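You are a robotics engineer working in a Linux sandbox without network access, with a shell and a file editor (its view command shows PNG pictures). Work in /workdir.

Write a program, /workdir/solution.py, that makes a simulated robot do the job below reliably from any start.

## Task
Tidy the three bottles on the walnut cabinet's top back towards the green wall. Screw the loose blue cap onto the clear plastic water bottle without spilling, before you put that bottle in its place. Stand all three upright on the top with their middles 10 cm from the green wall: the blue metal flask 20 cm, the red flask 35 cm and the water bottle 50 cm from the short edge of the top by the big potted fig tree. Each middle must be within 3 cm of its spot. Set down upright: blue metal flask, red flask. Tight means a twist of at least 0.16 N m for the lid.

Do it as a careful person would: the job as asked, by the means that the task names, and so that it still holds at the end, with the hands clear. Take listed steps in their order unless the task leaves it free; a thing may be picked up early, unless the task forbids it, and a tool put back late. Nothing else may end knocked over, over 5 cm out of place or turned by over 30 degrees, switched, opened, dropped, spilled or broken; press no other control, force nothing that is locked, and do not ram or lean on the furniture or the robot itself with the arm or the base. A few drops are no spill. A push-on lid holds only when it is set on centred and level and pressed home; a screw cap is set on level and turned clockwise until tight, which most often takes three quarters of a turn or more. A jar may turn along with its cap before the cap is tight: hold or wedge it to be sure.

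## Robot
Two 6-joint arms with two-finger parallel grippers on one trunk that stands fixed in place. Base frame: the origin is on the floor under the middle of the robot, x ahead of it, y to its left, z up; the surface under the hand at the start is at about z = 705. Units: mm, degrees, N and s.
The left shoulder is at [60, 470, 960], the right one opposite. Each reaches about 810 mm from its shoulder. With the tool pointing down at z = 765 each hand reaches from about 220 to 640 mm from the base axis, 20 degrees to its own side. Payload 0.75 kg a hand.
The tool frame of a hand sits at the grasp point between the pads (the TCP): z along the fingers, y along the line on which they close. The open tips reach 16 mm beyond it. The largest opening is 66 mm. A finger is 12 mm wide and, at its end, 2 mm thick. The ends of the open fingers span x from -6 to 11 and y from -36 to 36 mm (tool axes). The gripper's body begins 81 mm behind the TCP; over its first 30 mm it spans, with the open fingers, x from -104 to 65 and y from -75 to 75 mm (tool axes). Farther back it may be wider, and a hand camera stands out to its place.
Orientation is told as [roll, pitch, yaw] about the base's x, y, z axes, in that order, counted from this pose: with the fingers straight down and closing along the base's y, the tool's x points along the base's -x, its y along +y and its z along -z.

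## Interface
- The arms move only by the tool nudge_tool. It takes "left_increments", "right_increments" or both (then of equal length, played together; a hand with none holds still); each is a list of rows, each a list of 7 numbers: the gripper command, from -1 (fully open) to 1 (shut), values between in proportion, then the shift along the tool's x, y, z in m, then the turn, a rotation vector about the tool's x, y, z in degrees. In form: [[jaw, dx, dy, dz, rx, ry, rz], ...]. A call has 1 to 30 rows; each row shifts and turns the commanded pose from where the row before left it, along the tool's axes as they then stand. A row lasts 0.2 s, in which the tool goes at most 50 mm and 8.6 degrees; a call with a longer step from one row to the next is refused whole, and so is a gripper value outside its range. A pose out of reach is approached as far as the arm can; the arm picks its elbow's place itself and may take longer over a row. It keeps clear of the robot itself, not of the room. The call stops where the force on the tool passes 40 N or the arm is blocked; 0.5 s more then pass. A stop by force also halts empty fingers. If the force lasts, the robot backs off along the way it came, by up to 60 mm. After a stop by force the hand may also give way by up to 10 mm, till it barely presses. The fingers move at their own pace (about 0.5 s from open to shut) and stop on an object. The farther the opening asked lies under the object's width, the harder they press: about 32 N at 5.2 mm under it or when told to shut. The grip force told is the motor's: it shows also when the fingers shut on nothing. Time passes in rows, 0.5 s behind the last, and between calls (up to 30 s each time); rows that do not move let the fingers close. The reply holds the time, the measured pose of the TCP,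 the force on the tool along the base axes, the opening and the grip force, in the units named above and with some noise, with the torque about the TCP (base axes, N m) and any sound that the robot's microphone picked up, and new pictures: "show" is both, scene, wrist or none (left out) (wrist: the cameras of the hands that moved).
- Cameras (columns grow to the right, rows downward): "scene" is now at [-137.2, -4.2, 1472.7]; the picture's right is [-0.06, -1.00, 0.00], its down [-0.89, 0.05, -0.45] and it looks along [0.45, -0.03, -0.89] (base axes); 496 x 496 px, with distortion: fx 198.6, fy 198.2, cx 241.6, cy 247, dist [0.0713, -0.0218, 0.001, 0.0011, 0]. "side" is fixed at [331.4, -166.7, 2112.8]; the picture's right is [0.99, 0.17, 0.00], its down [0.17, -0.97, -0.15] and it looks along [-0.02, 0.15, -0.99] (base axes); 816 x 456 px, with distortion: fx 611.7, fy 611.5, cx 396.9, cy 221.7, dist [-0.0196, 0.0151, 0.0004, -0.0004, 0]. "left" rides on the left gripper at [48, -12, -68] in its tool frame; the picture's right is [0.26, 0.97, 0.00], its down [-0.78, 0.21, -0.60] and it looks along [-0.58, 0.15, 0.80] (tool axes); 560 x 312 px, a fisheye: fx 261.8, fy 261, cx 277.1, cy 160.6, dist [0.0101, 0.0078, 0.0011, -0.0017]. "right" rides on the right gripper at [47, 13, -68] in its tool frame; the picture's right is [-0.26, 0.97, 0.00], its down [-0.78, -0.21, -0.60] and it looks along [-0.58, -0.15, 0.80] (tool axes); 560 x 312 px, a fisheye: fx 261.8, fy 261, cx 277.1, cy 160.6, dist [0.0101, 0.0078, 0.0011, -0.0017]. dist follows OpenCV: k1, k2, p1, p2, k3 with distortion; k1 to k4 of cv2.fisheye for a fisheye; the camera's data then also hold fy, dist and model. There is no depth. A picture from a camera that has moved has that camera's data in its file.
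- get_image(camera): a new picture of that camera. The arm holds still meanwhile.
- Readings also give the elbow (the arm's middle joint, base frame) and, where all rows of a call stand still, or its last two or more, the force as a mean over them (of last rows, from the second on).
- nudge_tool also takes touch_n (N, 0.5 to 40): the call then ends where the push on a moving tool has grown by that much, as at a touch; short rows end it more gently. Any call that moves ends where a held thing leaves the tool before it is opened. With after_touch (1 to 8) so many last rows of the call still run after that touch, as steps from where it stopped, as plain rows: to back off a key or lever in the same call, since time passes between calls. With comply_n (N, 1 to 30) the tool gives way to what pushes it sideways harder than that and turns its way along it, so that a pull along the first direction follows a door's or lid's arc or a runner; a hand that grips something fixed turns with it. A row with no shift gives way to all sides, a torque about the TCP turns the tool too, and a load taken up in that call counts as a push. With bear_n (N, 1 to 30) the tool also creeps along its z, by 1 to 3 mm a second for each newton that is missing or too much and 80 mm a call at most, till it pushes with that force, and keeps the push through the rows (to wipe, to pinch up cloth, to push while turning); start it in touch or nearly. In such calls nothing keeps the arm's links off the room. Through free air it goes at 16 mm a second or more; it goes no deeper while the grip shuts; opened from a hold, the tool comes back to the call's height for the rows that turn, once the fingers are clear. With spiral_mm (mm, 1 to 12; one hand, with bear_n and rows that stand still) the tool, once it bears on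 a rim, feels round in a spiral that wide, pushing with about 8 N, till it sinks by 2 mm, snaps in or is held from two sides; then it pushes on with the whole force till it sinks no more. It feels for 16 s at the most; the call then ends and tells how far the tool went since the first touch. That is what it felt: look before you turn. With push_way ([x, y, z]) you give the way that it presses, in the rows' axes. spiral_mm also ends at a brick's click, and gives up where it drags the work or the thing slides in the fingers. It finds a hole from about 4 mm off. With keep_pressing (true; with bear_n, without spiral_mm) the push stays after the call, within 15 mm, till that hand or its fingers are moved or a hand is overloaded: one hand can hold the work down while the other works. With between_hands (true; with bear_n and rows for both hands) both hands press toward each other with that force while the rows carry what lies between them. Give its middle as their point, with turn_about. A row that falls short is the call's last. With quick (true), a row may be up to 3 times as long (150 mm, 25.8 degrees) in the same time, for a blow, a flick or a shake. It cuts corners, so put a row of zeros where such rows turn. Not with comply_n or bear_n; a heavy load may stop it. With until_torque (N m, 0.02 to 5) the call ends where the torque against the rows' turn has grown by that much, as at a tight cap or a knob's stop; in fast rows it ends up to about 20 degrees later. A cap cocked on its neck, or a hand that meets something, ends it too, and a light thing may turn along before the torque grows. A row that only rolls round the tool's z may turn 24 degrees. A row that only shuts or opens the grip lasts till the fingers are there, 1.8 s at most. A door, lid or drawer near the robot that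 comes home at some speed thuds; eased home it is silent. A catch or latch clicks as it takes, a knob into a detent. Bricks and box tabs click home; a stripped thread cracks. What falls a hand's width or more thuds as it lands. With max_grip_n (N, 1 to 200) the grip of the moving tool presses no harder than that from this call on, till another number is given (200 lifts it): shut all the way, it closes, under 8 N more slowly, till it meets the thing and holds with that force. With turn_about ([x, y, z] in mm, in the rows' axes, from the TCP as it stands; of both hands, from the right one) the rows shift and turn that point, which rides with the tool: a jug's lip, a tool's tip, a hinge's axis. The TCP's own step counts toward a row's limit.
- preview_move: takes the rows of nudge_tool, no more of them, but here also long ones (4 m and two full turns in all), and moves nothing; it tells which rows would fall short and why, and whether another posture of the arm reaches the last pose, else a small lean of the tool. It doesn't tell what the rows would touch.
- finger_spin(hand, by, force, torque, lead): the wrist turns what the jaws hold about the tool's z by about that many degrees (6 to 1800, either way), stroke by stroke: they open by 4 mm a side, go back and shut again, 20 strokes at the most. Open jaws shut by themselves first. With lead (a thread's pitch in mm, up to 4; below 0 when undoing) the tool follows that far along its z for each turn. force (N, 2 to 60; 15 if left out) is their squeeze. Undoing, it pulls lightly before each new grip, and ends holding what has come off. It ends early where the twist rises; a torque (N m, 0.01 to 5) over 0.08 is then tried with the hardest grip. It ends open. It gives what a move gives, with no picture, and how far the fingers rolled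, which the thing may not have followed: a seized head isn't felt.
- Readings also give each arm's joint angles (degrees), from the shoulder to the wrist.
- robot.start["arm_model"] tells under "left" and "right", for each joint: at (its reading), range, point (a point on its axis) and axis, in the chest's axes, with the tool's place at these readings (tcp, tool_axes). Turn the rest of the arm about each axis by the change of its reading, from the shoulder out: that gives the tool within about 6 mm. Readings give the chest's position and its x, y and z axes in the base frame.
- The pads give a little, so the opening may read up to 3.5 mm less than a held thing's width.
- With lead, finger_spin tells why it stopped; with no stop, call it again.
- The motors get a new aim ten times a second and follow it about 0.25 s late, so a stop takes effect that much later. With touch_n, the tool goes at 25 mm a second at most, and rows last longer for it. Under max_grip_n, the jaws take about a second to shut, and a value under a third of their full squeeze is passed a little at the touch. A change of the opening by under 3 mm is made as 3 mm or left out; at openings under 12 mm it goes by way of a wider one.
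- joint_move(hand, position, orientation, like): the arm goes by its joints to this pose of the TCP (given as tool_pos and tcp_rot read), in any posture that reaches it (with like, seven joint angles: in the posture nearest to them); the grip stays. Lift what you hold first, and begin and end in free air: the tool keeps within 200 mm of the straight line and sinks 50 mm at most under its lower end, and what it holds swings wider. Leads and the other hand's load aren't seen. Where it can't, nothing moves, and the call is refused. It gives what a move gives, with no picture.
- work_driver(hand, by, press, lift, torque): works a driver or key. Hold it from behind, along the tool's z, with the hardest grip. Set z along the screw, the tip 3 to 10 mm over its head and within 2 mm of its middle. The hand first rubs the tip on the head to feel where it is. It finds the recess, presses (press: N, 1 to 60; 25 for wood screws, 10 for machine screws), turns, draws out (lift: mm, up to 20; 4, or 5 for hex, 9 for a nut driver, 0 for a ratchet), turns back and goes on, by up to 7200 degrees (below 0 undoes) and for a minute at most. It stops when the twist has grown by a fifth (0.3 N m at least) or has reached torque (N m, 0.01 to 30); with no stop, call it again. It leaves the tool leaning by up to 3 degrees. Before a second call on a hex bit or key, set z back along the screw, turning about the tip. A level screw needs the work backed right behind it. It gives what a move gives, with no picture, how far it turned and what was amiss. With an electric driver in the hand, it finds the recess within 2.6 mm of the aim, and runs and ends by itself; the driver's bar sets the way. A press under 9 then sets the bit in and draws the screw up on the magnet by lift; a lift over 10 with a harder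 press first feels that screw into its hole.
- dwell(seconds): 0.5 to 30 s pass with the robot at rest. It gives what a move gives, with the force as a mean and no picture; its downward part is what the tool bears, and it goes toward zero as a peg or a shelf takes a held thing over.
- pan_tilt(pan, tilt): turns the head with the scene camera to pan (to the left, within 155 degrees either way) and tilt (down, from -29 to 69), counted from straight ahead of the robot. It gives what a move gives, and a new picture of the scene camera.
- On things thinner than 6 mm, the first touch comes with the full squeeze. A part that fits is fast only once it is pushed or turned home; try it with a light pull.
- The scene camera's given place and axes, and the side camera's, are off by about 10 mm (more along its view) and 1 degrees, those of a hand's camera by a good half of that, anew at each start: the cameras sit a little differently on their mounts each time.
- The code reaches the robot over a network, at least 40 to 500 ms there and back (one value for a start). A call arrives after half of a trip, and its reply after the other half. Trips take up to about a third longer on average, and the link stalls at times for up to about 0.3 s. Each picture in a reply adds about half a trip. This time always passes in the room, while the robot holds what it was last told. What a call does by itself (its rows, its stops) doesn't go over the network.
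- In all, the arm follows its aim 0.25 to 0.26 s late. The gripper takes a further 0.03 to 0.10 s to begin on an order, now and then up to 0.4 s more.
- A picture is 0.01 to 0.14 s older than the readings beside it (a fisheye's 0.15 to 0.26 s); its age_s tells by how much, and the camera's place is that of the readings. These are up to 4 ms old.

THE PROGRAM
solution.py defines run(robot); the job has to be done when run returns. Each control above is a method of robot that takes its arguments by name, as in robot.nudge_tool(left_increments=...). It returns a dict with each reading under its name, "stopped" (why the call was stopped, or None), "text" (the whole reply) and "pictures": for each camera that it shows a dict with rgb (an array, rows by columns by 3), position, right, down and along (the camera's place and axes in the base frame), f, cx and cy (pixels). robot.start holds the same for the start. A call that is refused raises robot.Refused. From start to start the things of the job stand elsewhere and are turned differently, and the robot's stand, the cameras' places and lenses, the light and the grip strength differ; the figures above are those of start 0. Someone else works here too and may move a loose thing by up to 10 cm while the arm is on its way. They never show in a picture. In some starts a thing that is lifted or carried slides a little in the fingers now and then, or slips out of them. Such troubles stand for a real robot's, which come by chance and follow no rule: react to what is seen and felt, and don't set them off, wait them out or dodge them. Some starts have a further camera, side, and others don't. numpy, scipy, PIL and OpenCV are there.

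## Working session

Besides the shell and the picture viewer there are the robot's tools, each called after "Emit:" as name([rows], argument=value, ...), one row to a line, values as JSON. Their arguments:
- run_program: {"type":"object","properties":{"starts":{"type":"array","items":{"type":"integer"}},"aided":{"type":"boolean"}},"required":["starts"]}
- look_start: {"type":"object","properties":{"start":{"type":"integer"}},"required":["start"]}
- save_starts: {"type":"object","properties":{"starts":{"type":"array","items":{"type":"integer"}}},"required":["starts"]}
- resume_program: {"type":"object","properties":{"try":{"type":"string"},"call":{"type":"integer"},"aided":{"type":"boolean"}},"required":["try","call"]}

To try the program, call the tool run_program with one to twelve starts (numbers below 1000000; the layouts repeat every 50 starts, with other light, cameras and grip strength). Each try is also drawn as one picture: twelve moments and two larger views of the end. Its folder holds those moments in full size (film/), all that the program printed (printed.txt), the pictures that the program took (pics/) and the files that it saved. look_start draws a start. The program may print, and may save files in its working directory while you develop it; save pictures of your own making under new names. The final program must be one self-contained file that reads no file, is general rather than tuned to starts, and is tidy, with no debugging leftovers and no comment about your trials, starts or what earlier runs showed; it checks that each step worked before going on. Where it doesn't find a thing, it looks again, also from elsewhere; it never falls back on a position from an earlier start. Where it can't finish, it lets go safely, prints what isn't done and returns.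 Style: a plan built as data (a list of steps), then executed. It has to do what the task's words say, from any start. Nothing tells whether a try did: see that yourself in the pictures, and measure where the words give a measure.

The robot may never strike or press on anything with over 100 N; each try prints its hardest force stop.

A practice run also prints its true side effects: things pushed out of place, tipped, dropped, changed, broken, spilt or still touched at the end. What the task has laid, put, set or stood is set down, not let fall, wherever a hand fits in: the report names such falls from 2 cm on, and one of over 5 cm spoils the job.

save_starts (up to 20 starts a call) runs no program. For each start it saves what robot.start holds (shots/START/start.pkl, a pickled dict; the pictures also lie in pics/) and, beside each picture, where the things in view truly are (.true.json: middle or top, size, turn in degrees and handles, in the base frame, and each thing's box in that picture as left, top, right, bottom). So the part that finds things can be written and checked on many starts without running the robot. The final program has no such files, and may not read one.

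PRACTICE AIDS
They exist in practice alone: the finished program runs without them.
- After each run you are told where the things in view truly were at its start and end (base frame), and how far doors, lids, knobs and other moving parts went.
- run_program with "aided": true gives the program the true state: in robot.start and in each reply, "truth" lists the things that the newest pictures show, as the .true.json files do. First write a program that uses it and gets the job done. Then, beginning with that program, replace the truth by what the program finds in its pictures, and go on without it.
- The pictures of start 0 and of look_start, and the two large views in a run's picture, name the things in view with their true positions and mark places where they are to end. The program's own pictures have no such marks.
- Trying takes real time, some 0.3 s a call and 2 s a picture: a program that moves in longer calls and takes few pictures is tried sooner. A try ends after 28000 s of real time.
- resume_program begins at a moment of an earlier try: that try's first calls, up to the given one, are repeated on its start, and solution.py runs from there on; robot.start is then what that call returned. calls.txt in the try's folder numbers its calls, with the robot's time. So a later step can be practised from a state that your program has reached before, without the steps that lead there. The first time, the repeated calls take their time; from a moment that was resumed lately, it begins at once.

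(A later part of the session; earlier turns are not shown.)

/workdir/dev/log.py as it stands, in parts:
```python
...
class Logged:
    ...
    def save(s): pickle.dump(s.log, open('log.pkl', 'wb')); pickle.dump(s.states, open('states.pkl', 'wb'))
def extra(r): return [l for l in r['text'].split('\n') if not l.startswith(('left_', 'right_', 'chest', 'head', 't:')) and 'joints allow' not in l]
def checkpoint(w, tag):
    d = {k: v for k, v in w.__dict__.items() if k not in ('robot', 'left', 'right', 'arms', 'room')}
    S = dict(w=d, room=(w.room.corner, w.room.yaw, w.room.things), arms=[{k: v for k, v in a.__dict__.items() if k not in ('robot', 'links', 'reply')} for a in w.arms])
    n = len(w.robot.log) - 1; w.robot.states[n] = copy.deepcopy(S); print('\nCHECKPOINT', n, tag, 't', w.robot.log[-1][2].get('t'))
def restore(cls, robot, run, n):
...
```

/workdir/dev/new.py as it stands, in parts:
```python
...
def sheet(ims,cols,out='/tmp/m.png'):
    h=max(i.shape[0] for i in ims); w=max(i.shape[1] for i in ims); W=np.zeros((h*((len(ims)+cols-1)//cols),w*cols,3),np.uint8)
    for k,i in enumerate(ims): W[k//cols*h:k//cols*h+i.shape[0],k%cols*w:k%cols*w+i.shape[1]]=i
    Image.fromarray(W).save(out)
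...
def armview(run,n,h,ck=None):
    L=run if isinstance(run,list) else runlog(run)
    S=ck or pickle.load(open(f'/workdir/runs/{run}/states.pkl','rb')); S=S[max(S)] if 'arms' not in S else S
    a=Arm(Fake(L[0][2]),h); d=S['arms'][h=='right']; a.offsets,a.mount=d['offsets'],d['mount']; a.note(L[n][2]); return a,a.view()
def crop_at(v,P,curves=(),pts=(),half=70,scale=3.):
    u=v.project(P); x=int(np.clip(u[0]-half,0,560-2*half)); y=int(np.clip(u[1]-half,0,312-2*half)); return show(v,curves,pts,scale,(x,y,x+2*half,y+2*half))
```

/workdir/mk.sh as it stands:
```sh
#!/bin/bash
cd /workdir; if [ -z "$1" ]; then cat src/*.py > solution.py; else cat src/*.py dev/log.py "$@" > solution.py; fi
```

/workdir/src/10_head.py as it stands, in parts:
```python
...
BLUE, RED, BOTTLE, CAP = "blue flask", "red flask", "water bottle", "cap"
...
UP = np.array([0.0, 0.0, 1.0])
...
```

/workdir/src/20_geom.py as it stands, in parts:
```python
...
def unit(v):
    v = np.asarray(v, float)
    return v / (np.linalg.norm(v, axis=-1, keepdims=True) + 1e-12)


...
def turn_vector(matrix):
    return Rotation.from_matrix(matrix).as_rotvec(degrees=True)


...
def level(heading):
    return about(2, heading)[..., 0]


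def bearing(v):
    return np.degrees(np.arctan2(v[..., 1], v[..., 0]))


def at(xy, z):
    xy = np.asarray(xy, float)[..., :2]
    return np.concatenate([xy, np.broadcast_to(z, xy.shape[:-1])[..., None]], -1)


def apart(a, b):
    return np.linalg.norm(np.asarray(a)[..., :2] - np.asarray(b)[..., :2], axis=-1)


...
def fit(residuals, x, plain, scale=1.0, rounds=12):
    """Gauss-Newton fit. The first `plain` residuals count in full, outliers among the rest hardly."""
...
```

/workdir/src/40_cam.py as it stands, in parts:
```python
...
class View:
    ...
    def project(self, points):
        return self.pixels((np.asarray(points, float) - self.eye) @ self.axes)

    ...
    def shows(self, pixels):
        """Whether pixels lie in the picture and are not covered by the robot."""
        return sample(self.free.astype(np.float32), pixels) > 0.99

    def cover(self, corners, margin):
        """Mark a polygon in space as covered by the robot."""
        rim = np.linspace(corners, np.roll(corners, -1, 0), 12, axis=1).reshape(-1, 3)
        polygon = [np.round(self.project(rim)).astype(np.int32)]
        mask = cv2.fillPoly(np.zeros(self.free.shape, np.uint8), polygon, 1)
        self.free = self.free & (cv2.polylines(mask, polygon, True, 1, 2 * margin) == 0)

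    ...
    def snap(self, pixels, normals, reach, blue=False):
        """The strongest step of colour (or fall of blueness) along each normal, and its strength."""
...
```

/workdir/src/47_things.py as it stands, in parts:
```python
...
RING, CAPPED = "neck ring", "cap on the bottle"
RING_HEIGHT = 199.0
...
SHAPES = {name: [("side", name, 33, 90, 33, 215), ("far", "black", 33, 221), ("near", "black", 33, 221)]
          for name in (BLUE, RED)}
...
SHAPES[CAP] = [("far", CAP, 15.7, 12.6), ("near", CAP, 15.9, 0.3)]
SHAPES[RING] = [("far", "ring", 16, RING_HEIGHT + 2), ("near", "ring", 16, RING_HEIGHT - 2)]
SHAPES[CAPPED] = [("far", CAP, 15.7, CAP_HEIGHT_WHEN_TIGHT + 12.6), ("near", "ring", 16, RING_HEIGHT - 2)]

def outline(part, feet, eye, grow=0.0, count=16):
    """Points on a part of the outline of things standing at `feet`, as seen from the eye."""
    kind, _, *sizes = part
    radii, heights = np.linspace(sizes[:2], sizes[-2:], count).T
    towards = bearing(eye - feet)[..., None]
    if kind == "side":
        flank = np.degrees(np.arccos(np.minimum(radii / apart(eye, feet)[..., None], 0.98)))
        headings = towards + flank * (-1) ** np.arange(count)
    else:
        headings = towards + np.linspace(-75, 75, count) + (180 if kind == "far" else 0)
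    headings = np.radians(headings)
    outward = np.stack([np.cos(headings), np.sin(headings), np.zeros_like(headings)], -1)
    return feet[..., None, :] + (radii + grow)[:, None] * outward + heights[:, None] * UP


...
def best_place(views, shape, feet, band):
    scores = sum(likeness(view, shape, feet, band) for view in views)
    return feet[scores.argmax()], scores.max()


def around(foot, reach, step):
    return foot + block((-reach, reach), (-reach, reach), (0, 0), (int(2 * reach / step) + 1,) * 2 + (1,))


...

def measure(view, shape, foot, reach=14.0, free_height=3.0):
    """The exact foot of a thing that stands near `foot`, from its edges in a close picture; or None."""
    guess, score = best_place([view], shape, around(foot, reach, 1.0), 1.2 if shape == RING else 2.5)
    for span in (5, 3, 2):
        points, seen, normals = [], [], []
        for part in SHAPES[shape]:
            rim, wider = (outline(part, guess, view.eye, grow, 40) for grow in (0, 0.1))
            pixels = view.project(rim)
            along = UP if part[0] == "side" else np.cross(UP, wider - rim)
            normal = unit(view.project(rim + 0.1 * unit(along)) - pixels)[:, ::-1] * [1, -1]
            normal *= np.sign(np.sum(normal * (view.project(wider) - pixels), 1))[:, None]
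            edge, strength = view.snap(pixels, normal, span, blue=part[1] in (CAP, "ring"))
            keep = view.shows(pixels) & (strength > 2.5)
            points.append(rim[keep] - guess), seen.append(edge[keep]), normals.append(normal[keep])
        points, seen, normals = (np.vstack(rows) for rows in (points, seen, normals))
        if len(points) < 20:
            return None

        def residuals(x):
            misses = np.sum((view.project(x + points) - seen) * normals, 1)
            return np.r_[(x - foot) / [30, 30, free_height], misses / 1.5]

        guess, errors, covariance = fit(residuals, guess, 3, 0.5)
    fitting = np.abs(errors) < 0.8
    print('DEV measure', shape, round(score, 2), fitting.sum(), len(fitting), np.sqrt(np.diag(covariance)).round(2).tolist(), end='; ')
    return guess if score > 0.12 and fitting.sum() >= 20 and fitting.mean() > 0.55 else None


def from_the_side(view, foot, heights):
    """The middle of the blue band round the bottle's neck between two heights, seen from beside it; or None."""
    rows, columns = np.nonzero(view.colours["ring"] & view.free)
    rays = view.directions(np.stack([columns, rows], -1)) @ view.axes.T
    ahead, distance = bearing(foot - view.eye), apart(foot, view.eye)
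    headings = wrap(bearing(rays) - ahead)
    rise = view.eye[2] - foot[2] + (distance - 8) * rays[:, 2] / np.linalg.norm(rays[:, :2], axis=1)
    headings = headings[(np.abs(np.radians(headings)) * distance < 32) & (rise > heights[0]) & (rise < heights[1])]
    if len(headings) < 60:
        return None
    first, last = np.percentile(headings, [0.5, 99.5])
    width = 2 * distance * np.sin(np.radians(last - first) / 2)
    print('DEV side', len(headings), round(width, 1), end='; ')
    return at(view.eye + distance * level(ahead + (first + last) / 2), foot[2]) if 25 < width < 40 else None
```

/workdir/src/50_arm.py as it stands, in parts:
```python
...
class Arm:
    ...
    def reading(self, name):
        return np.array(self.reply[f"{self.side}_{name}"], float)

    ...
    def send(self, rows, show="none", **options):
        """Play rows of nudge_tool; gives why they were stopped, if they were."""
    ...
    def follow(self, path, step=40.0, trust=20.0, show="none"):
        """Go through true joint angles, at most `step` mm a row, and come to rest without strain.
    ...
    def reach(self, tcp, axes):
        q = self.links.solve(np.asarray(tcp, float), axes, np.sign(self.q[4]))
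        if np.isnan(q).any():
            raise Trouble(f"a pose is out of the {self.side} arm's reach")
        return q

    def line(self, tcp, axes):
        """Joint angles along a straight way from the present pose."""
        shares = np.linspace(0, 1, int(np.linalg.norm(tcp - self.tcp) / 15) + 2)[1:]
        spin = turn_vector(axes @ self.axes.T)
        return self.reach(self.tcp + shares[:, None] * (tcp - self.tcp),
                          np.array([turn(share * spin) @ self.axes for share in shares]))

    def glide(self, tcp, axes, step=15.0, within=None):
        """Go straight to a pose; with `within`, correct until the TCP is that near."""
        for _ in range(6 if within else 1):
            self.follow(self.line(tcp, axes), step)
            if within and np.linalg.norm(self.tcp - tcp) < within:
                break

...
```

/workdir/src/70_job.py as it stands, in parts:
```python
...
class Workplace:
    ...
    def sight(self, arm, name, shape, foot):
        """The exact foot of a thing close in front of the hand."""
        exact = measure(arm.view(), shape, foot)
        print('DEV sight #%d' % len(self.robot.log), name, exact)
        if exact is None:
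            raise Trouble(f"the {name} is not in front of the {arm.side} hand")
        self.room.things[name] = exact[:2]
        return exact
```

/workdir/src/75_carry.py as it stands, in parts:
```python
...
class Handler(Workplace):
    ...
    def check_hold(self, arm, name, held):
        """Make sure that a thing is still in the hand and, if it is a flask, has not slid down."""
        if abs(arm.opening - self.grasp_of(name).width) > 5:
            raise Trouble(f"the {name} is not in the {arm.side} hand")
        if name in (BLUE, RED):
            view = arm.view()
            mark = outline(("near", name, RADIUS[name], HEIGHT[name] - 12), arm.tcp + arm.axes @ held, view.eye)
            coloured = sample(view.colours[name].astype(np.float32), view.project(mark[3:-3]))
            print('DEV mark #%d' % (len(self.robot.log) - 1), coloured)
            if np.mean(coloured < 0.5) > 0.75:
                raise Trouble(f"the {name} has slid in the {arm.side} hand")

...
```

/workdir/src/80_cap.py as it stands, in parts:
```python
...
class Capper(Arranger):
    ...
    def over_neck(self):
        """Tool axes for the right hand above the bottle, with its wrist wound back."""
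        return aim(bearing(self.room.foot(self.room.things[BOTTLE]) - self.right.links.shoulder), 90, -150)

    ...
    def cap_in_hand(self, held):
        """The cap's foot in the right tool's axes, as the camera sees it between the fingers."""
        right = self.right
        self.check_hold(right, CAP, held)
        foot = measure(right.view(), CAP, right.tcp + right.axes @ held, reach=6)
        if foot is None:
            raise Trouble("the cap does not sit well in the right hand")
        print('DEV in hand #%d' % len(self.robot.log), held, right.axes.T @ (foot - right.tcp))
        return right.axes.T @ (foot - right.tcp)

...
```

View /tmp/m.png

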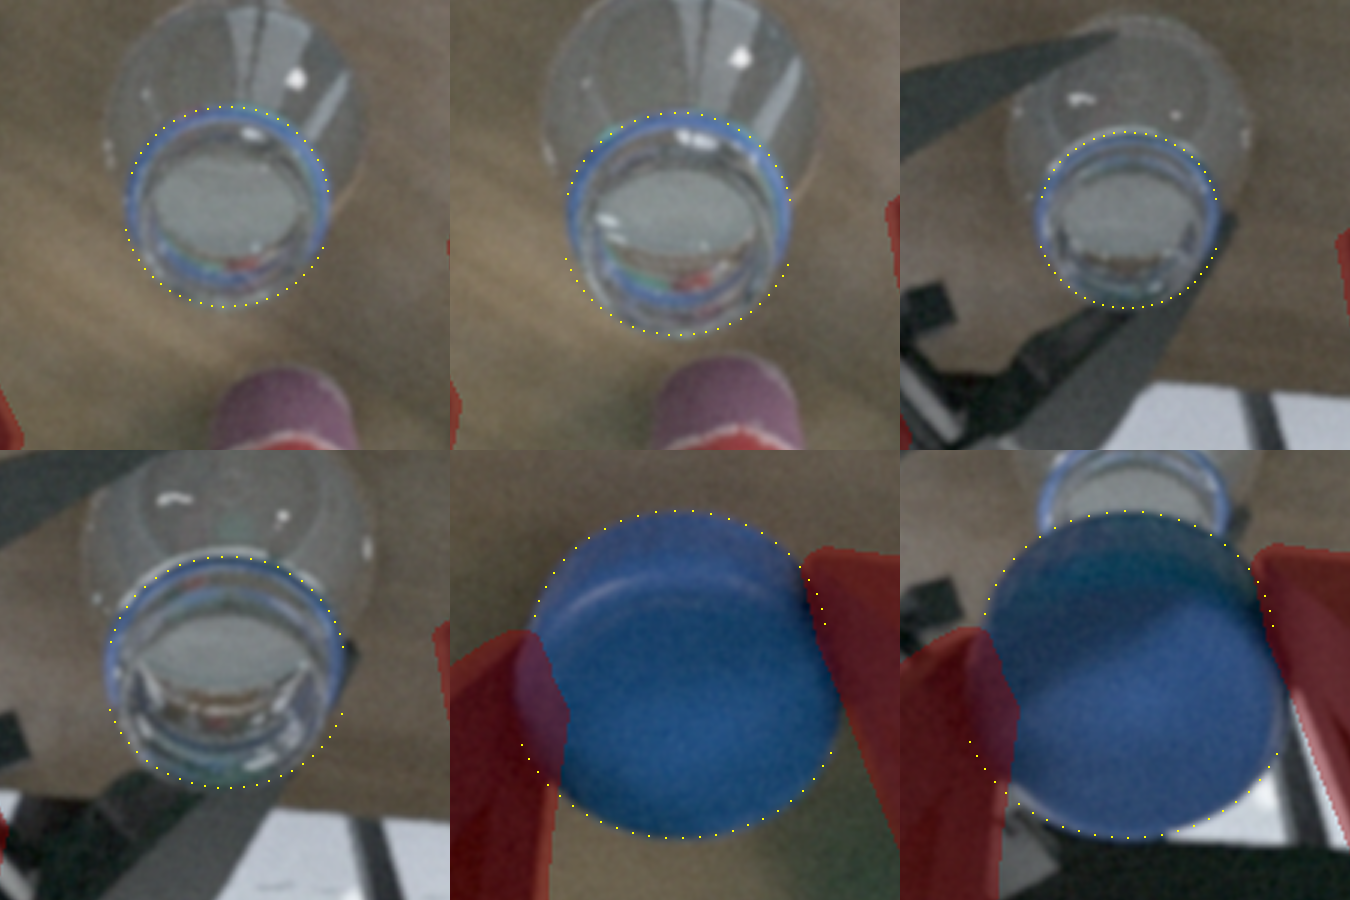

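```bash
cd /workdir; python3 - <<'E'
p='src/47_things.py'; s=open(p).read()
s=s.replace('''SHAPES[RING] = [("far", "ring", 16, RING_HEIGHT + 2), ("near", "ring", 16, RING_HEIGHT - 2)]''','''SHAPES[RING] = [("flank", "ring", 16, RING_HEIGHT + 1), ("near", "ring", 16, RING_HEIGHT - 1)]''')
s=s.replace('''

def outline(part''','''ARCS = {"near": (0, 70), "flank": (75, 105), "far": (105, 180)}     # degrees round from the eye's side


def outline(part''')
old=s[s.index('    towards = bearing(eye - feet)'):s.index('    outward = np.stack')]
new='''    if kind == "side":
        angles = np.degrees(np.arccos(np.minimum(radii / apart(eye, feet)[..., None], 0.98)))
    else:
        angles = np.linspace(*ARCS[kind], count)
    headings = np.radians(bearing(eye - feet)[..., None] + angles * (-1) ** np.arange(count))
'''
s=s.replace(old,new)
old=s[s.index('def measure('):s.index('def from_the_side')]
new='''def edges_near(view, shape, foot, span):
    """Points of an outline (from its foot), the edges seen within `span` pixels of them, and their normals."""
    found = []
    for part in SHAPES[shape]:
        rim, wider = (outline(part, foot, view.eye, grow, 40) for grow in (0, 0.1))
        pixels = view.project(rim)
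        along = UP if part[0] == "side" else np.cross(UP, wider - rim)
        normals = unit(view.project(rim + 0.1 * unit(along)) - pixels)[:, ::-1] * [1, -1]
        normals *= np.sign(np.sum(normals * (view.project(wider) - pixels), 1))[:, None]
        edges, strength = view.snap(pixels, normals, span, blue=part[1] in (CAP, "ring"))
        keep = view.shows(pixels) & (strength > 2.5)
        found.append((rim[keep] - foot, edges[keep], normals[keep]))
    return [np.vstack(column) for column in zip(*found)]


def measure(views, shape, foot, reach=14.0, free_height=3.0):
    """The exact foot of a thing that stands near `foot`, from its edges in close pictures; or None."""
    guesses, scores = zip(*(best_place([view], shape, around(foot, reach, 1.0), 1.2 if shape == RING else 2.5)
                            for view in views))
    for span in (5, 3, 2):
        seen = [edges_near(view, shape, guess, span) for view, guess in zip(views, guesses)]
        if min(len(points) for points, _, _ in seen) < 20:
            return None

        def residuals(x):
            misses = [np.sum((view.project(x + points) - edges) * normals, 1) / 1.5
                      for view, (points, edges, normals) in zip(views, seen)]
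            return np.concatenate([(x - foot) / [30, 30, free_height], *misses])

        exact, errors, covariance = fit(residuals, np.mean(guesses, 0), 3, 0.5)
        guesses = [exact] * len(views)
    fitting = np.abs(errors) < 0.8
    print('DEV measure', shape, np.round(scores, 2).tolist(), fitting.sum(), len(fitting), np.sqrt(np.diag(covariance)).round(2).tolist(), end='; ')
    return exact if min(scores) > 0.12 and fitting.sum() >= 20 and fitting.mean() > 0.55 else None


'''
s=s.replace(old,new); open(p,'w').write(s)
p='src/70_job.py'; s=open(p).read(); s=s.replace("measure(arm.view(), shape, foot)","measure([arm.view()], shape, foot)"); open(p,'w').write(s)
p='src/80_cap.py'; s=open(p).read(); s=s.replace("measure(right.view(), CAP","measure([right.view()], CAP"); open(p,'w').write(s)
p='src/75_carry.py'; s=open(p).read(); s=s.replace("mark[3:-3]","mark[:10]"); open(p,'w').write(s)
E
python3 - <<'E'
exec(open('/workdir/dev/new.py').read())
ims=[]
for r,d in ((16,1),(16,2),(16.4,1)):
  SHAPES[RING] = [("flank", "ring", r, RING_HEIGHT + d), ("near", "ring", r, RING_HEIGHT - d)]; print(r,d); V=[]
  for n,shape,foot in ((100,RING,[345.7,-121.6,704]),(103,RING,[344.9,-121.6,704]),(145,RING,[368.5,-85.5,704]),(147,RING,[368.6,-85.9,704]),(169,RING,[368.6,-85.9,704])):
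    a,v=armview('018_start0',n,'right'); V.append(v)
    f=measure([v],shape,np.array(foot),free_height=30); print(f, v.eye)
    if (r,d)==(16,1) and f is not None: ims.append(crop_at(v,f+UP*199,[outline(p,f,v.eye,0,24) for p in SHAPES[shape]],half=55,scale=4))
  print(measure(V[:2],RING,np.array([345.7,-121.6,704]),free_height=30),measure(V[2:4],RING,np.array([368.6,-85.9,704]),free_height=30))
sheet(ims,3)
E
```

```text
16 1
DEV measure neck ring [0.83] 80 80 [0.17, 0.12, 0.82]; [ 345.6 -121.3  708.1] [ 314.6 -138.6 1027.9]
DEV measure neck ring [0.8] 80 80 [0.16, 0.13, 0.67]; [ 345.3 -121.4  707.5] [ 312.9 -142.7 1014.1]
DEV measure neck ring [0.8] 80 80 [0.25, 0.12, 1.06]; [368.9 -85.1 707.8] [ 410.2  -82.3 1040.5]
DEV measure neck ring [0.78] 73 80 [0.2, 0.1, 0.64]; [368.4 -85.4 706.5] [ 407.4  -83.2 1005.4]
DEV measure neck ring [0.85] 76 76 [0.25, 0.12, 1.16]; [368.4 -84.7 708.8] [ 409.1  -83.1 1036.3]
DEV measure neck ring [0.83, 0.83] 160 160 [0.12, 0.09, 0.53]; DEV measure neck ring [0.73, 0.78] 151 160 [0.16, 0.08, 0.55]; [ 345.5 -121.4  707.7] [368.6 -85.3 706.6]
16 2
DEV measure neck ring [0.84] 80 80 [0.17, 0.13, 0.83]; [ 345.9 -121.2  707.1] [ 314.6 -138.6 1027.9]
DEV measure neck ring [0.81] 80 80 [0.17, 0.13, 0.7]; [ 345.6 -121.2  706.5] [ 312.9 -142.7 1014.1]
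DEV measure neck ring [0.79] 79 80 [0.26, 0.12, 1.08]; [368.5 -85.2 706.7] [ 410.2  -82.3 1040.5]
DEV measure neck ring [0.78] 72 80 [0.21, 0.1, 0.66]; [368.  -85.5 705.4] [ 407.4  -83.2 1005.4]
DEV measure neck ring [0.86] 75 75 [0.26, 0.13, 1.24]; [368.1 -84.7 708. ] [ 409.1  -83.1 1036.3]
DEV measure neck ring [0.84, 0.86] 160 160 [0.12, 0.09, 0.54]; DEV measure neck ring [0.73, 0.78] 145 160 [0.16, 0.08, 0.57]; [ 345.7 -121.2  706.7] [368.3 -85.3 705.6]
16.4 1
DEV measure neck ring [0.92] 80 80 [0.17, 0.13, 0.84]; [ 346.4 -120.9  705.1] [ 314.6 -138.6 1027.9]
DEV measure neck ring [0.92] 80 80 [0.16, 0.13, 0.69]; [ 346.1 -120.9  704.9] [ 312.9 -142.7 1014.1]
DEV measure neck ring [0.84] 80 80 [0.26, 0.12, 1.08]; [367.9 -85.2 704.5] [ 410.2  -82.3 1040.5]
DEV measure neck ring [0.81] 73 80 [0.2, 0.1, 0.66]; [367.5 -85.5 704.1] [ 407.4  -83.2 1005.4]
DEV measure neck ring [0.92] 76 76 [0.26, 0.13, 1.19]; [367.4 -84.7 705.6] [ 409.1  -83.1 1036.3]
DEV measure neck ring [0.92, 0.93] 160 160 [0.12, 0.09, 0.55]; DEV measure neck ring [0.79, 0.81] 150 160 [0.16, 0.08, 0.56]; [ 346.2 -120.9  705. ] [367.7 -85.4 704.1]
```

View /tmp/m.png

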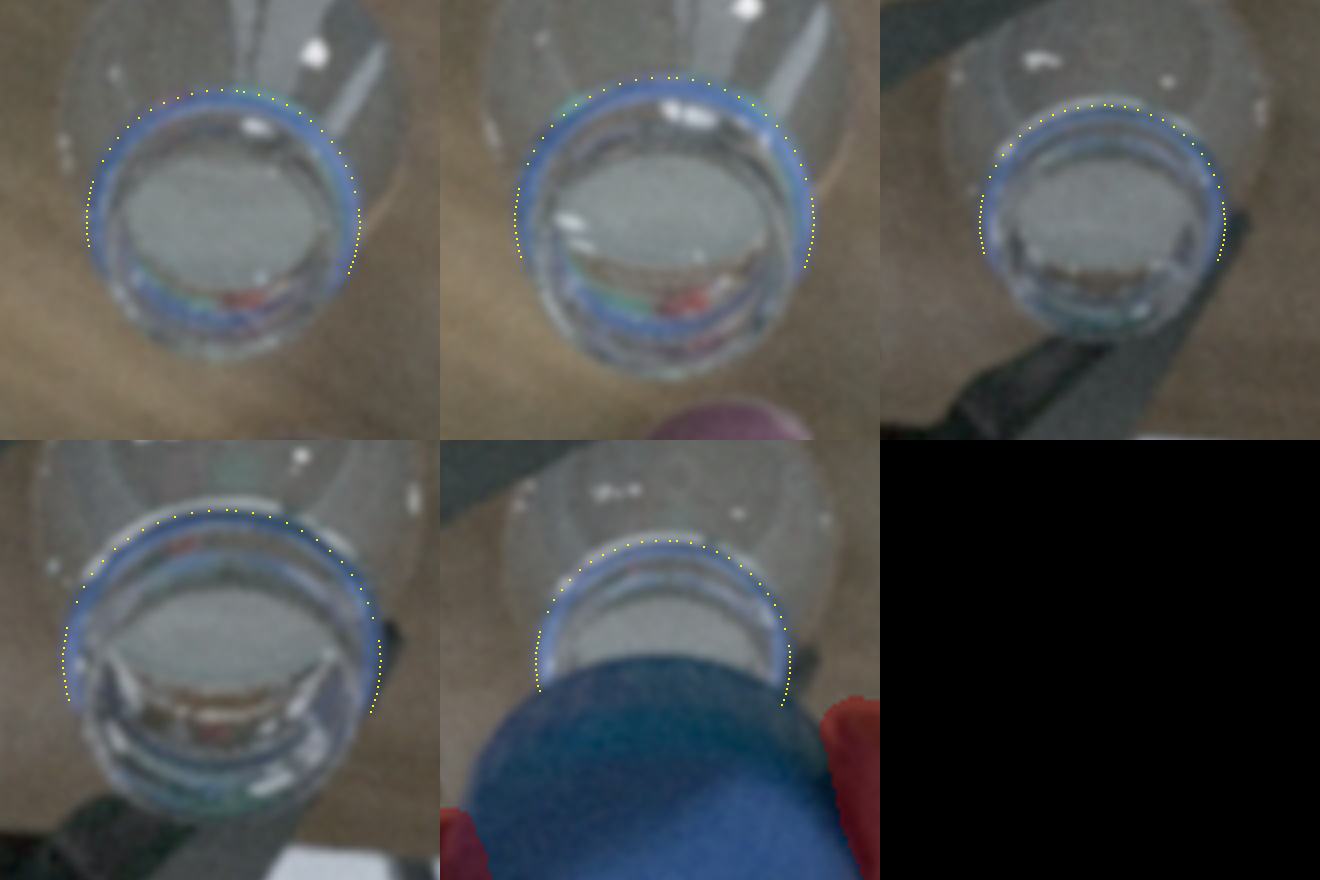

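```bash
cd /workdir; sed -i 's/SHAPES\[RING\] = .*/SHAPES[RING] = [("flank", "ring", 16.4, RING_HEIGHT + 1), ("near", "ring", 16.4, RING_HEIGHT - 1)]/' src/47_things.py
cat > dev/x5.py <<'E'
def run(robot):
    robot = Logged(robot)
    try:
        w = restore(Capper, robot, '018_start0', 170); r = w.right; foot = w.foot; held = w.held
        ax = w.over_neck(); V = []
        for roll in (180, 90, 0):
            q = r.reach(at(foot, 982), ax); q[5] += roll * r.links.sense; r.follow(q, trust=0); V.append(r.view())
            print(roll, r.q, measure(V[-1:], RING, foot), r.tcp, w.cap_in_hand(held))
        foot = measure(V[::2], RING, foot); print('both', foot)
        def tl(tag):
            r.send([np.zeros(6)], 'wrist'); T = {t['name']: t for t in r.reply['truth']}; b, l = T.get('water bottle'), T.get('lid')
            print(tag, '#%d' % (len(robot.log) - 1), 'cap', r.tcp + r.axes @ held - foot, 'F', r.reading('force'), 'Mz', r.reading('moment')[2], 'q6 %.1f lag %.1f' % (r.q[5], turn_vector(r.read_pose[1].T @ r.command[1])[2]), 'B', b and (b['centre'], b['yaw'], b['tilt']), 'L', l and (l['centre'], l['yaw'], l['tilt']), extra(r.reply))
        def tcp(h): return foot + h * UP - ax @ held
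        r.glide(tcp(228), ax, 10); r.glide(tcp(220), ax, 3, within=.6); tl('above'); w.foot = foot; checkpoint(w, 'above')
        for h in (217, 214, 211, 208, 205, 202):
            r.follow(r.line(tcp(h), ax), 1.5, trust=2.); tl(h)
        checkpoint(w, 'seated')
        for k in range(16):
            st = r.send([np.r_[0, 0, 4e-3 * 8 / 360, 0, 0, 8]] * 3, until_torque=.3); tl('turn'); 
            if st: print(st); break
        checkpoint(w, 'tight')
    finally:
        robot.save()
E
./mk.sh dev/x5.py
```

```text
(no output)
```

Emit:
resume_program(try="018_start0", call=170, aided=true)

```text
start 0: the program ran to its end; ended at 355 s after 54 calls; force stops 0; side effects: water bottle is still touched; water bottle/cap is still touched; picture: runs/019_start0/film.png
truly, at the start (base frame, mm): vacuum flask middle [388.0, 123.0, 806.0], turned 4.0 degrees; narrow walnut top top [410.0, 69.0, 705.0], turned -90.0 degrees; vacuum flask middle [342.0, -34.0, 806.0], turned 63.0 degrees; water bottle middle [340.0, -124.0, 811.0], turned -90.0 degrees; flask cap middle [388.0, 123.0, 906.0], turned 4.0 degrees; flask cap middle [342.0, -34.0, 906.0], turned 63.0 degrees; lid middle [300.0, -222.0, 711.0], turned -90.0 degrees; dark cloth middle [404.0, -503.0, 721.0], its own corners [[384.0, -483.0, 706.0], [333.0, -540.0, 721.0], [461.0, -610.0, 706.0], [463.0, -463.0, 706.0]], 37% lying open
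truly, at the end (base frame, mm): vacuum flask middle [388.0, 123.0, 806.0], turned 4.0 degrees; narrow walnut top top [410.0, 69.0, 705.0], turned -90.0 degrees; vacuum flask middle [467.0, -7.0, 806.0], turned 102.0 degrees; water bottle middle [364.0, -87.0, 812.0], turned -90.0 degrees; lid middle [365.0, -87.0, 919.0], turned 133.0 degrees; flask cap middle [467.0, -7.0, 906.0], turned 102.0 degrees; flask cap middle [388.0, 123.0, 906.0], turned 4.0 degrees; dark cloth middle [404.0, -503.0, 721.0], its own corners [[384.0, -483.0, 706.0], [333.0, -540.0, 721.0], [461.0, -610.0, 706.0], [463.0, -463.0, 706.0]], 37% lying open
CKPOINT 192 seated t 323.8
turn #194 cap [  1.2   0.8 205.3] F [3.6 2.9 6.7] Mz 0.03 q6 -126.1 lag -0.1 B ([364.0, -87.0, 812.0], -89.0, 0) L ([365.0, -88.0, 925.0], 75.0, 1) []
turn #196 cap [  1.1   0.7 205.3] F [3.6 6.2 8.8] Mz 0.05 q6 -102.3 lag 0.1 B ([364.0, -87.0, 812.0], -89.0, 0) L ([365.0, -88.0, 925.0], 51.0, 1) []
turn #198 cap [  1.3   0.4 205.4] F [-0.9 -0.6  5.7] Mz 0.05 q6 -78.1 lag -0.0 B ([364.0, -87.0, 812.0], -89.0, 0) L ([365.0, -89.0, 925.0], 27.0, 0) []
turn #200 cap [  1.3   0.5 205.3] F [-1.5 -1.7  5. ] Mz 0.01 q6 -54.1 lag 0.0 B ([364.0, -87.0, 812.0], -89.0, 0) L ([364.0, -89.0, 925.0], 3.0, 0) []
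turn #202 cap [  1.2  -0.  205.3] F [-1.1  0.9  6.2] Mz 0.08 q6 -30.3 lag 0.1 B ([364.0, -87.0, 812.0], -89.0, 0) L ([363.0, -89.0, 925.0], -20.0, 0) []
turn #204 cap [  0.7  -0.2 205.2] F [0.9 2.5 6.4] Mz 0.04 q6 -6.0 lag -0.1 B ([364.0, -87.0, 812.0], -89.0, 0) L ([362.0, -89.0, 925.0], -45.0, 0) []
turn #206 cap [  0.5  -0.4 205.2] F [ 0.4 -0.4  5. ] Mz -0.03 q6 17.9 lag 0.0 B ([364.0, -87.0, 811.0], -89.0, 0) L ([362.0, -88.0, 924.0], -69.0, 0) []
turn #208 cap [  1.   -0.6 203.9] F [-2.3 -2.3  2.1] Mz 0.04 q6 41.8 lag 0.1 B ([364.0, -87.0, 812.0], -89.0, 0) L ([362.0, -88.0, 923.0], -93.0, 0) []
turn #210 cap [  0.5  -0.5 203. ] F [-2.1 -3.6  1.6] Mz 0.02 q6 66.0 lag -0.1 B ([363.0, -87.0, 812.0], -89.0, 0) L ([363.0, -87.0, 922.0], -117.0, 1) []
turn #212 cap [ -0.1  -1.  202.2] F [-10.1 -13.2  -2.5] Mz 0.08 q6 90.0 lag -0.0 B ([363.0, -87.0, 812.0], -89.0, 0) L ([362.0, -87.0, 921.0], -141.0, 0) []
turn #214 cap [ -0.2  -0.4 201.9] F [ 0.2 -1.5  3.1] Mz 0.02 q6 113.7 lag 0.2 B ([363.0, -87.0, 812.0], -89.0, 0) L ([363.0, -87.0, 921.0], -164.0, 1) []
turn #216 cap [  0.7  -0.3 200.3] F [-0.7 -1.9  0.7] Mz 0.04 q6 138.1 lag -0.3 B ([364.0, -87.0, 812.0], -90.0, 0) L ([364.0, -86.0, 920.0], 171.0, 1) []
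turn #218 cap [ -0.   -0.3 200.2] F [-6.1 -8.6 -0.9] Mz 0.03 q6 161.8 lag -0.0 B ([364.0, -87.0, 812.0], -90.0, 0) L ([364.0, -87.0, 919.0], 147.0, 1) []
turn #220 cap [ -0.    0.2 200.1] F [-6.5 -5.5  0.3] Mz 0.07 q6 176.0 lag 9.8 B ([364.0, -87.0, 812.0], -90.0, 0) L ([365.0, -87.0, 919.0], 133.0, 1) []
turn #222 cap [ -0.    0.1 199.8] F [0.7 3.4 3.6] Mz 0.0 q6 176.1 lag 33.6 B ([364.0, -87.0, 812.0], -90.0, 0) L ([365.0, -87.0, 919.0], 133.0, 1) []
turn #224 cap [ -0.1   0.2 199.8] F [-4.  -1.8  1.7] Mz 0.01 q6 176.1 lag 57.4 B ([364.0, -87.0, 812.0], -90.0, 0) L ([365.0, -87.0, 919.0], 133.0, 1) []

CHECKPOINT 224 tight t 354.9
```

```bash
cd /workdir; cut -c1-260 runs/019_start0/printed.txt | sed 's/DEV measure[^;]*; //g' | head -24
```

```text
DEV in hand #173 [ 0.5 -0.9 18.6] [ 1.3 -0.5 18.5]
180 [51.3 28.5 65.  -0.  87.  30.1] [370.1 -84.  704.8] [368.6 -85.3 977.6] [ 1.3 -0.5 18.5]
DEV in hand #175 [ 0.5 -0.9 18.6] [ 1.3 -0.5 18. ]
90 [ 51.3  28.4  65.4  -0.1  86.9 -59.9] [368.8 -82.3 704.7] [368.2 -86.5 976.3] [ 1.3 -0.5 18. ]
DEV in hand #177 [ 0.5 -0.9 18.6] [ 1.1 -1.  18.8]
0 [  51.1   28.4   64.5   -0.1   87.  -150.1] [367.4 -84.3 705.9] [371.3 -84.9 981. ] [ 1.1 -1.  18.8]
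both [368.5 -84.8 711.6]
above #180 cap [ -0.4  -0.1 219.7] F [-6.4 -7.1 -2.2] Mz -0.01 q6 -149.8 lag -0.4 B ([363.0, -87.0, 812.0], -89.0, 0) L ([364.0, -88.0, 939.0], 99.0, 0) []

CHECKPOINT 180 above t 309.6
217 #182 cap [ -0.    0.5 218. ] F [-3.9 -6.2 -0.4] Mz 0.03 q6 -149.8 lag -0.3 B ([363.0, -87.0, 812.0], -89.0, 0) L ([365.0, -88.0, 937.0], 99.0, 1) []
214 #184 cap [  0.2   0.2 210.6] F [-11.2 -13.1  -5.1] Mz 0.01 q6 -149.9 lag -0.2 B ([363.0, -87.0, 812.0], -89.0, 0) L ([365.0, -88.0, 930.0], 99.0, 0) []
211 #186 cap [  1.2   1.3 210. ] F [4.3 5.  3.1] Mz 0.0 q6 -149.9 lag -0.3 B ([363.0, -87.0, 812.0], -89.0, 0) L ([366.0, -87.0, 929.0], 99.0, 1) []
208 #188 cap [  0.3  -0.5 205.6] F [ -7.7 -11.4  -4.6] Mz 0.03 q6 -150.0 lag -0.2 B ([363.0, -87.0, 812.0], -89.0, 0) L ([365.0, -88.0, 925.0], 99.0, 0) []
205 #190 cap [  0.5  -0.3 205.2] F [5.7 4.8 6.2] Mz -0.02 q6 -149.9 lag -0.3 B ([363.0, -87.0, 812.0], -89.0, 0) L ([365.0, -88.0, 925.0], 99.0, 1) []
202 #192 cap [  0.8   0.6 205.3] F [-5.9 -7.8  1. ] Mz -0.02 q6 -149.8 lag -0.3 B ([364.0, -87.0, 812.0], -89.0, 0) L ([365.0, -88.0, 925.0], 99.0, 1) []

CHECKPOINT 192 seated t 323.8
turn #194 cap [  1.2   0.8 205.3] F [3.6 2.9 6.7] Mz 0.03 q6 -126.1 lag -0.1 B ([364.0, -87.0, 812.0], -89.0, 0) L ([365.0, -88.0, 925.0], 75.0, 1) []
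turn #196 cap [  1.1   0.7 205.3] F [3.6 6.2 8.8] Mz 0.05 q6 -102.3 lag 0.1 B ([364.0, -87.0, 812.0], -89.0, 0) L ([365.0, -88.0, 925.0], 51.0, 1) []
turn #198 cap [  1.3   0.4 205.4] F [-0.9 -0.6  5.7] Mz 0.05 q6 -78.1 lag -0.0 B ([364.0, -87.0, 812.0], -89.0, 0) L ([365.0, -89.0, 925.0], 27.0, 0) []
turn #200 cap [  1.3   0.5 205.3] F [-1.5 -1.7  5. ] Mz 0.01 q6 -54.1 lag 0.0 B ([364.0, -87.0, 812.0], -89.0, 0) L ([364.0, -89.0, 925.0], 3.0, 0) []
turn #202 cap [  1.2  -0.  205.3] F [-1.1  0.9  6.2] Mz 0.08 q6 -30.3 lag 0.1 B ([364.0, -87.0, 812.0], -89.0, 0) L ([363.0, -89.0, 925.0], -20.0, 0) []
turn #204 cap [  0.7  -0.2 205.2] F [0.9 2.5 6.4] Mz 0.04 q6 -6.0 lag -0.1 B ([364.0, -87.0, 812.0], -89.0, 0) L ([362.0, -89.0, 925.0], -45.0, 0) []
```

```bash
cd /workdir; cat > dev/x6.py <<'E'
def run(robot):
    robot = Logged(robot)
    try:
        w = restore(Capper, robot, '019_start0', 180); r = w.right; foot = at(w.foot, 705.); held = w.held
        ax = w.over_neck()
        def rel():
            v = r.view(); cap = measure([v], CAP, r.tcp + r.axes @ held, reach=3, free_height=.5)
            for h in (0, 13): v.cover(cap + h * UP + 16 * level(np.arange(0, 360, 30)), 2)
            ring = measure([v], RING, foot, reach=4, free_height=.2); return cap, ring
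        def tl(tag):
            cap, ring = rel(); T = {t['name']: t for t in r.reply['truth']}; b, l = T.get('water bottle'), T.get('lid')
            print('\n' + str(tag), '#%d' % (len(robot.log) - 1), 'kin', r.tcp + r.axes @ held - foot, 'seen', ring is not None and (cap - ring), 'ring', ring, 'Fz', r.reading('force')[2], 'B', b and (b['centre'], b['tilt']), 'L', l and (l['centre'], l['tilt']))
            return cap, ring
        def tcp(h, o=0): return foot + h * UP - ax @ held + o
        r.glide(tcp(217), ax, 3, within=.6); cap, ring = tl('first')
        for o in ([0, 0], [1, 0], [2, 0], [3, 0], [-1, 0], [-2, 0], [-3, 0], [0, 1], [0, 2], [0, 3], [0, -1], [0, -2], [0, -3]):
            o = np.r_[o, 0.]; foot = at(ring, 705.) if ring is not None else foot
            r.glide(tcp(216.5, o), ax, 3, within=.5); cap, ring = tl(('above', o.tolist()))
            r.send([np.r_[0, 0, 1.5e-3, 0, 0, 0]] * 10); tl('   down')
            r.glide(r.tcp * [1, 1, 0] + tcp(219) * UP, ax, 3)
    finally:
        robot.save()
E
./mk.sh dev/x6.py
```

```text
(no output)
```

Emit:
resume_program(try="019_start0", call=180, aided=true)

```text
start 0: the program ran to its end; ended at 483 s after 119 calls; force stops 0; side effects: water bottle is still touched; water bottle/cap is still touched; picture: runs/020_start0/film.png
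truly, at the start (base frame, mm): vacuum flask middle [388.0, 123.0, 806.0], turned 4.0 degrees; narrow walnut top top [410.0, 69.0, 705.0], turned -90.0 degrees; vacuum flask middle [342.0, -34.0, 806.0], turned 63.0 degrees; water bottle middle [340.0, -124.0, 811.0], turned -90.0 degrees; flask cap middle [388.0, 123.0, 906.0], turned 4.0 degrees; flask cap middle [342.0, -34.0, 906.0], turned 63.0 degrees; lid middle [300.0, -222.0, 711.0], turned -90.0 degrees; dark cloth middle [404.0, -503.0, 721.0], its own corners [[384.0, -483.0, 706.0], [333.0, -540.0, 721.0], [461.0, -610.0, 706.0], [463.0, -463.0, 706.0]], 37% lying open
truly, at the end (base frame, mm): vacuum flask middle [388.0, 123.0, 806.0], turned 4.0 degrees; narrow walnut top top [410.0, 69.0, 705.0], turned -90.0 degrees; vacuum flask middle [467.0, -7.0, 806.0], turned 102.0 degrees; water bottle middle [364.0, -87.0, 812.0], turned -90.0 degrees; lid middle [363.0, -91.0, 931.0], turned 103.0 degrees; flask cap middle [467.0, -7.0, 906.0], turned 102.0 degrees; flask cap middle [388.0, 123.0, 906.0], turned 4.0 degrees; dark cloth middle [404.0, -503.0, 721.0], its own corners [[384.0, -483.0, 706.0], [333.0, -540.0, 721.0], [461.0, -610.0, 706.0], [463.0, -463.0, 706.0]], 37% lying open
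n [ -0.9   3.2 216.5] ring [366.9 -84.6 705. ] Fz -3.4 B ([363.0, -87.0, 811.0], 0) L ([362.0, -85.0, 929.0], 1)
DEV measure cap [0.73] 46 50 [0.22, 0.15, 0.28]; DEV measure neck ring [0.34] 29 29 [0.13, 0.22, 0.2]; 
   down #263 kin [  1.3   3.4 211.9] seen [ -0.2   3.5 212. ] ring [367.5 -84.5 705. ] Fz 12.7 B ([364.0, -87.0, 812.0], 0) L ([363.0, -84.0, 925.0], 1)
DEV measure cap [0.75] 50 52 [0.2, 0.14, 0.26]; DEV measure neck ring [0.45] 37 38 [0.13, 0.18, 0.2]; 
('above', [0.0, 3.0, 0.0]) #268 kin [  0.3   2.8 216.7] seen [ -0.6   2.3 216.7] ring [367.  -84.3 705. ] Fz -0.2 B ([363.0, -87.0, 811.0], 0) L ([362.0, -86.0, 930.0], 1)
DEV measure cap [0.71] 53 57 [0.19, 0.14, 0.26]; DEV measure neck ring [0.31] 26 27 [0.13, 0.24, 0.2]; 
   down #270 kin [  2.1   3.8 211.8] seen [  0.9   3.4 211.9] ring [367.4 -84.5 705. ] Fz 11.8 B ([364.0, -87.0, 812.0], 0) L ([364.0, -84.0, 925.0], 1)
DEV measure cap [0.74] 43 45 [0.26, 0.16, 0.31]; DEV measure neck ring [0.52] 43 43 [0.13, 0.16, 0.2]; 
('above', [0.0, -1.0, 0.0]) #278 kin [  1.4  -0.4 216.9] seen [  0.5  -0.9 216.8] ring [366.9 -84.2 705. ] Fz 3.2 B ([363.0, -87.0, 811.0], 0) L ([363.0, -88.0, 930.0], 1)
DEV measure cap [0.75] 52 54 [0.17, 0.16, 0.26]; DEV measure neck ring [0.42] 36 36 [0.13, 0.18, 0.2]; 
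   down #280 kin [  2.3   0.4 211.6] seen [  0.5  -0.5 211.7] ring [367.9 -83.7 705. ] Fz 11.3 B ([364.0, -87.0, 812.0], 0) L ([364.0, -88.0, 924.0], 0)
DEV measure cap [0.71] 52 53 [0.18, 0.16, 0.26]; DEV measure neck ring [0.62] 55 55 [0.13, 0.11, 0.2]; 
('above', [0.0, -2.0, 0.0]) #286 kin [  0.2  -1.5 216.4] seen [ -0.8  -2.1 216.2] ring [367.  -83.9 705. ] Fz -0.6 B ([364.0, -87.0, 812.0], 0) L ([362.0, -89.0, 929.0], 1)
DEV measure cap [0.73] 53 53 [0.16, 0.17, 0.26]; DEV measure neck ring [0.42] 41 42 [0.13, 0.15, 0.2]; 
   down #288 kin [  2.   -0.4 211.4] seen [  0.3  -1.3 211.4] ring [367.7 -83.6 705. ] Fz 11.0 B ([364.0, -87.0, 812.0], 0) L ([364.0, -88.0, 924.0], 1)
DEV measure cap [0.73] 54 57 [0.18, 0.15, 0.25]; DEV measure neck ring [0.67] 55 55 [0.13, 0.12, 0.2]; 
('above', [0.0, -3.0, 0.0]) #296 kin [  0.7  -3.8 217.6] seen [ -0.2  -4.  217.6] ring [367. -84. 705.] Fz -0.9 B ([364.0, -87.0, 811.0], 0) L ([362.0, -91.0, 930.0], 1)
DEV measure cap [0.76] 54 56 [0.19, 0.15, 0.26]; DEV measure neck ring [0.55] 49 49 [0.13, 0.12, 0.2]; 
   down #298 kin [  2.3  -2.5 211.9] seen [  0.7  -3.1 212.1] ring [367.8 -83.5 705. ] Fz 13.8 B ([364.0, -87.0, 812.0], 0) L ([364.0, -90.0, 925.0], 0)
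```

```bash
cd /workdir; cat runs/020_start0/printed.txt | sed 's/DEV measure[^;]*; //g' | grep -v '^$' | cut -c1-220 | head -40
```

```text
first #187 kin [ -0.   -0.3 216. ] seen [  1.5  -0.5 216.2] ring [366.4 -84.8 705. ] Fz -3.1 B ([363.0, -87.0, 812.0], 0) L ([363.0, -89.0, 929.0], 1)
('above', [0.0, 0.0, 0.0]) #189 kin [ -0.3  -0.1 216.4] seen [ -1.4  -0.9 216.3] ring [366.7 -84.3 705. ] Fz -1.6 B ([363.0, -87.0, 812.0], 0) L ([361.0, -89.0, 929.0], 1)
   down #191 kin [  1.    1.1 210.1] seen [ -0.2   0.7 210.2] ring [366.7 -84.8 705. ] Fz 5.5 B ([363.0, -87.0, 812.0], 0) L ([362.0, -87.0, 923.0], 1)
('above', [1.0, 0.0, 0.0]) #199 kin [  1.5  -0.4 216.2] seen [  0.5  -0.5 216.2] ring [366.8 -84.5 705. ] Fz -1.5 B ([363.0, -87.0, 812.0], 0) L ([363.0, -88.0, 929.0], 1)
   down #201 kin [  2.6   0.6 208.3] seen [  1.3   0.7 208.2] ring [367.  -84.6 705. ] Fz 4.9 B ([363.0, -87.0, 812.0], 0) L ([364.0, -88.0, 921.0], 1)
('above', [2.0, 0.0, 0.0]) #204 kin [  2.   -0.3 216.6] seen [  1.6  -0.6 216.7] ring [366.6 -84.5 705. ] Fz 0.4 B ([363.0, -87.0, 812.0], 0) L ([364.0, -89.0, 929.0], 1)
   down #206 kin [  3.   1. 209.] seen [  1.9   0.9 209. ] ring [367.  -84.5 705. ] Fz 4.7 B ([363.0, -87.0, 812.0], 0) L ([365.0, -87.0, 922.0], 1)
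('above', [3.0, 0.0, 0.0]) #211 kin [  2.8  -0.  216.5] seen [  2.   -0.3 216.6] ring [366.6 -84.5 705. ] Fz -3.5 B ([363.0, -87.0, 812.0], 0) L ([364.0, -88.0, 929.0], 1)
   down #213 kin [  5.1   2.1 211.7] seen False ring None Fz 11.2 B ([363.0, -87.0, 812.0], 0) L ([366.0, -86.0, 924.0], 1)
('above', [-1.0, 0.0, 0.0]) #221 kin [ -0.8  -0.4 217.1] seen [ -1.8  -0.8 217.2] ring [366.9 -84.4 705. ] Fz -2.2 B ([363.0, -87.0, 812.0], 0) L ([361.0, -89.0, 930.0], 1)
   down #223 kin [  0.8   1.  210.5] seen [ -0.3   0.8 210.6] ring [367.  -84.5 705. ] Fz 5.0 B ([363.0, -87.0, 812.0], 0) L ([362.0, -87.0, 923.0], 1)
('above', [-2.0, 0.0, 0.0]) #231 kin [ -2.3   0.7 216.3] seen [ -3.2   0.2 216.3] ring [366.9 -84.2 705. ] Fz -4.8 B ([363.0, -87.0, 812.0], 0) L ([360.0, -87.0, 929.0], 1)
   down #233 kin [  0.6   2.6 211.6] seen [ -1.3   2.1 211.5] ring [367.8 -84.  705. ] Fz 11.1 B ([364.0, -87.0, 812.0], 0) L ([362.0, -86.0, 925.0], 1)
('above', [-3.0, 0.0, 0.0]) #241 kin [ -2.6   0.8 218.3] seen [ -3.5   0.7 218.3] ring [367.  -84.5 705. ] Fz 0.7 B ([363.0, -87.0, 811.0], 0) L ([359.0, -87.0, 931.0], 1)
   down #243 kin [ -1.3   2.1 211.8] seen [ -3.1   2.5 211.4] ring [367.3 -84.6 705. ] Fz 12.3 B ([364.0, -87.0, 812.0], 0) L ([360.0, -86.0, 925.0], 1)
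('above', [0.0, 1.0, 0.0]) #251 kin [ -0.7   0.9 216.5] seen [ -1.4   0.4 216.5] ring [366.9 -84.2 705. ] Fz -6.1 B ([363.0, -87.0, 811.0], 0) L ([361.0, -87.0, 929.0], 1)
   down #253 kin [  1.2   2.8 211.5] seen [  0.2   2.5 211.7] ring [367.2 -84.4 705. ] Fz 12.3 B ([364.0, -87.0, 812.0], 0) L ([363.0, -85.0, 925.0], 1)
('above', [0.0, 2.0, 0.0]) #261 kin [ -0.1   3.2 216.5] seen [ -0.9   3.2 216.5] ring [366.9 -84.6 705. ] Fz -3.4 B ([363.0, -87.0, 811.0], 0) L ([362.0, -85.0, 929.0], 1)
   down #263 kin [  1.3   3.4 211.9] seen [ -0.2   3.5 212. ] ring [367.5 -84.5 705. ] Fz 12.7 B ([364.0, -87.0, 812.0], 0) L ([363.0, -84.0, 925.0], 1)
('above', [0.0, 3.0, 0.0]) #268 kin [  0.3   2.8 216.7] seen [ -0.6   2.3 216.7] ring [367.  -84.3 705. ] Fz -0.2 B ([363.0, -87.0, 811.0], 0) L ([362.0, -86.0, 930.0], 1)
   down #270 kin [  2.1   3.8 211.8] seen [  0.9   3.4 211.9] ring [367.4 -84.5 705. ] Fz 11.8 B ([364.0, -87.0, 812.0], 0) L ([364.0, -84.0, 925.0], 1)
('above', [0.0, -1.0, 0.0]) #278 kin [  1.4  -0.4 216.9] seen [  0.5  -0.9 216.8] ring [366.9 -84.2 705. ] Fz 3.2 B ([363.0, -87.0, 811.0], 0) L ([363.0, -88.0, 930.0], 1)
   down #280 kin [  2.3   0.4 211.6] seen [  0.5  -0.5 211.7] ring [367.9 -83.7 705. ] Fz 11.3 B ([364.0, -87.0, 812.0], 0) L ([364.0, -88.0, 924.0], 0)
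('above', [0.0, -2.0, 0.0]) #286 kin [  0.2  -1.5 216.4] seen [ -0.8  -2.1 216.2] ring [367.  -83.9 705. ] Fz -0.6 B ([364.0, -87.0, 812.0], 0) L ([362.0, -89.0, 929.0], 1)
   down #288 kin [  2.   -0.4 211.4] seen [  0.3  -1.3 211.4] ring [367.7 -83.6 705. ] Fz 11.0 B ([364.0, -87.0, 812.0], 0) L ([364.0, -88.0, 924.0], 1)
('above', [0.0, -3.0, 0.0]) #296 kin [  0.7  -3.8 217.6] seen [ -0.2  -4.  217.6] ring [367. -84. 705.] Fz -0.9 B ([364.0, -87.0, 811.0], 0) L ([362.0, -91.0, 930.0], 1)
   down #298 kin [  2.3  -2.5 211.9] seen [  0.7  -3.1 212.1] ring [367.8 -83.5 705. ] Fz 13.8 B ([364.0, -87.0, 812.0], 0) L ([364.0, -90.0, 925.0], 0)
```

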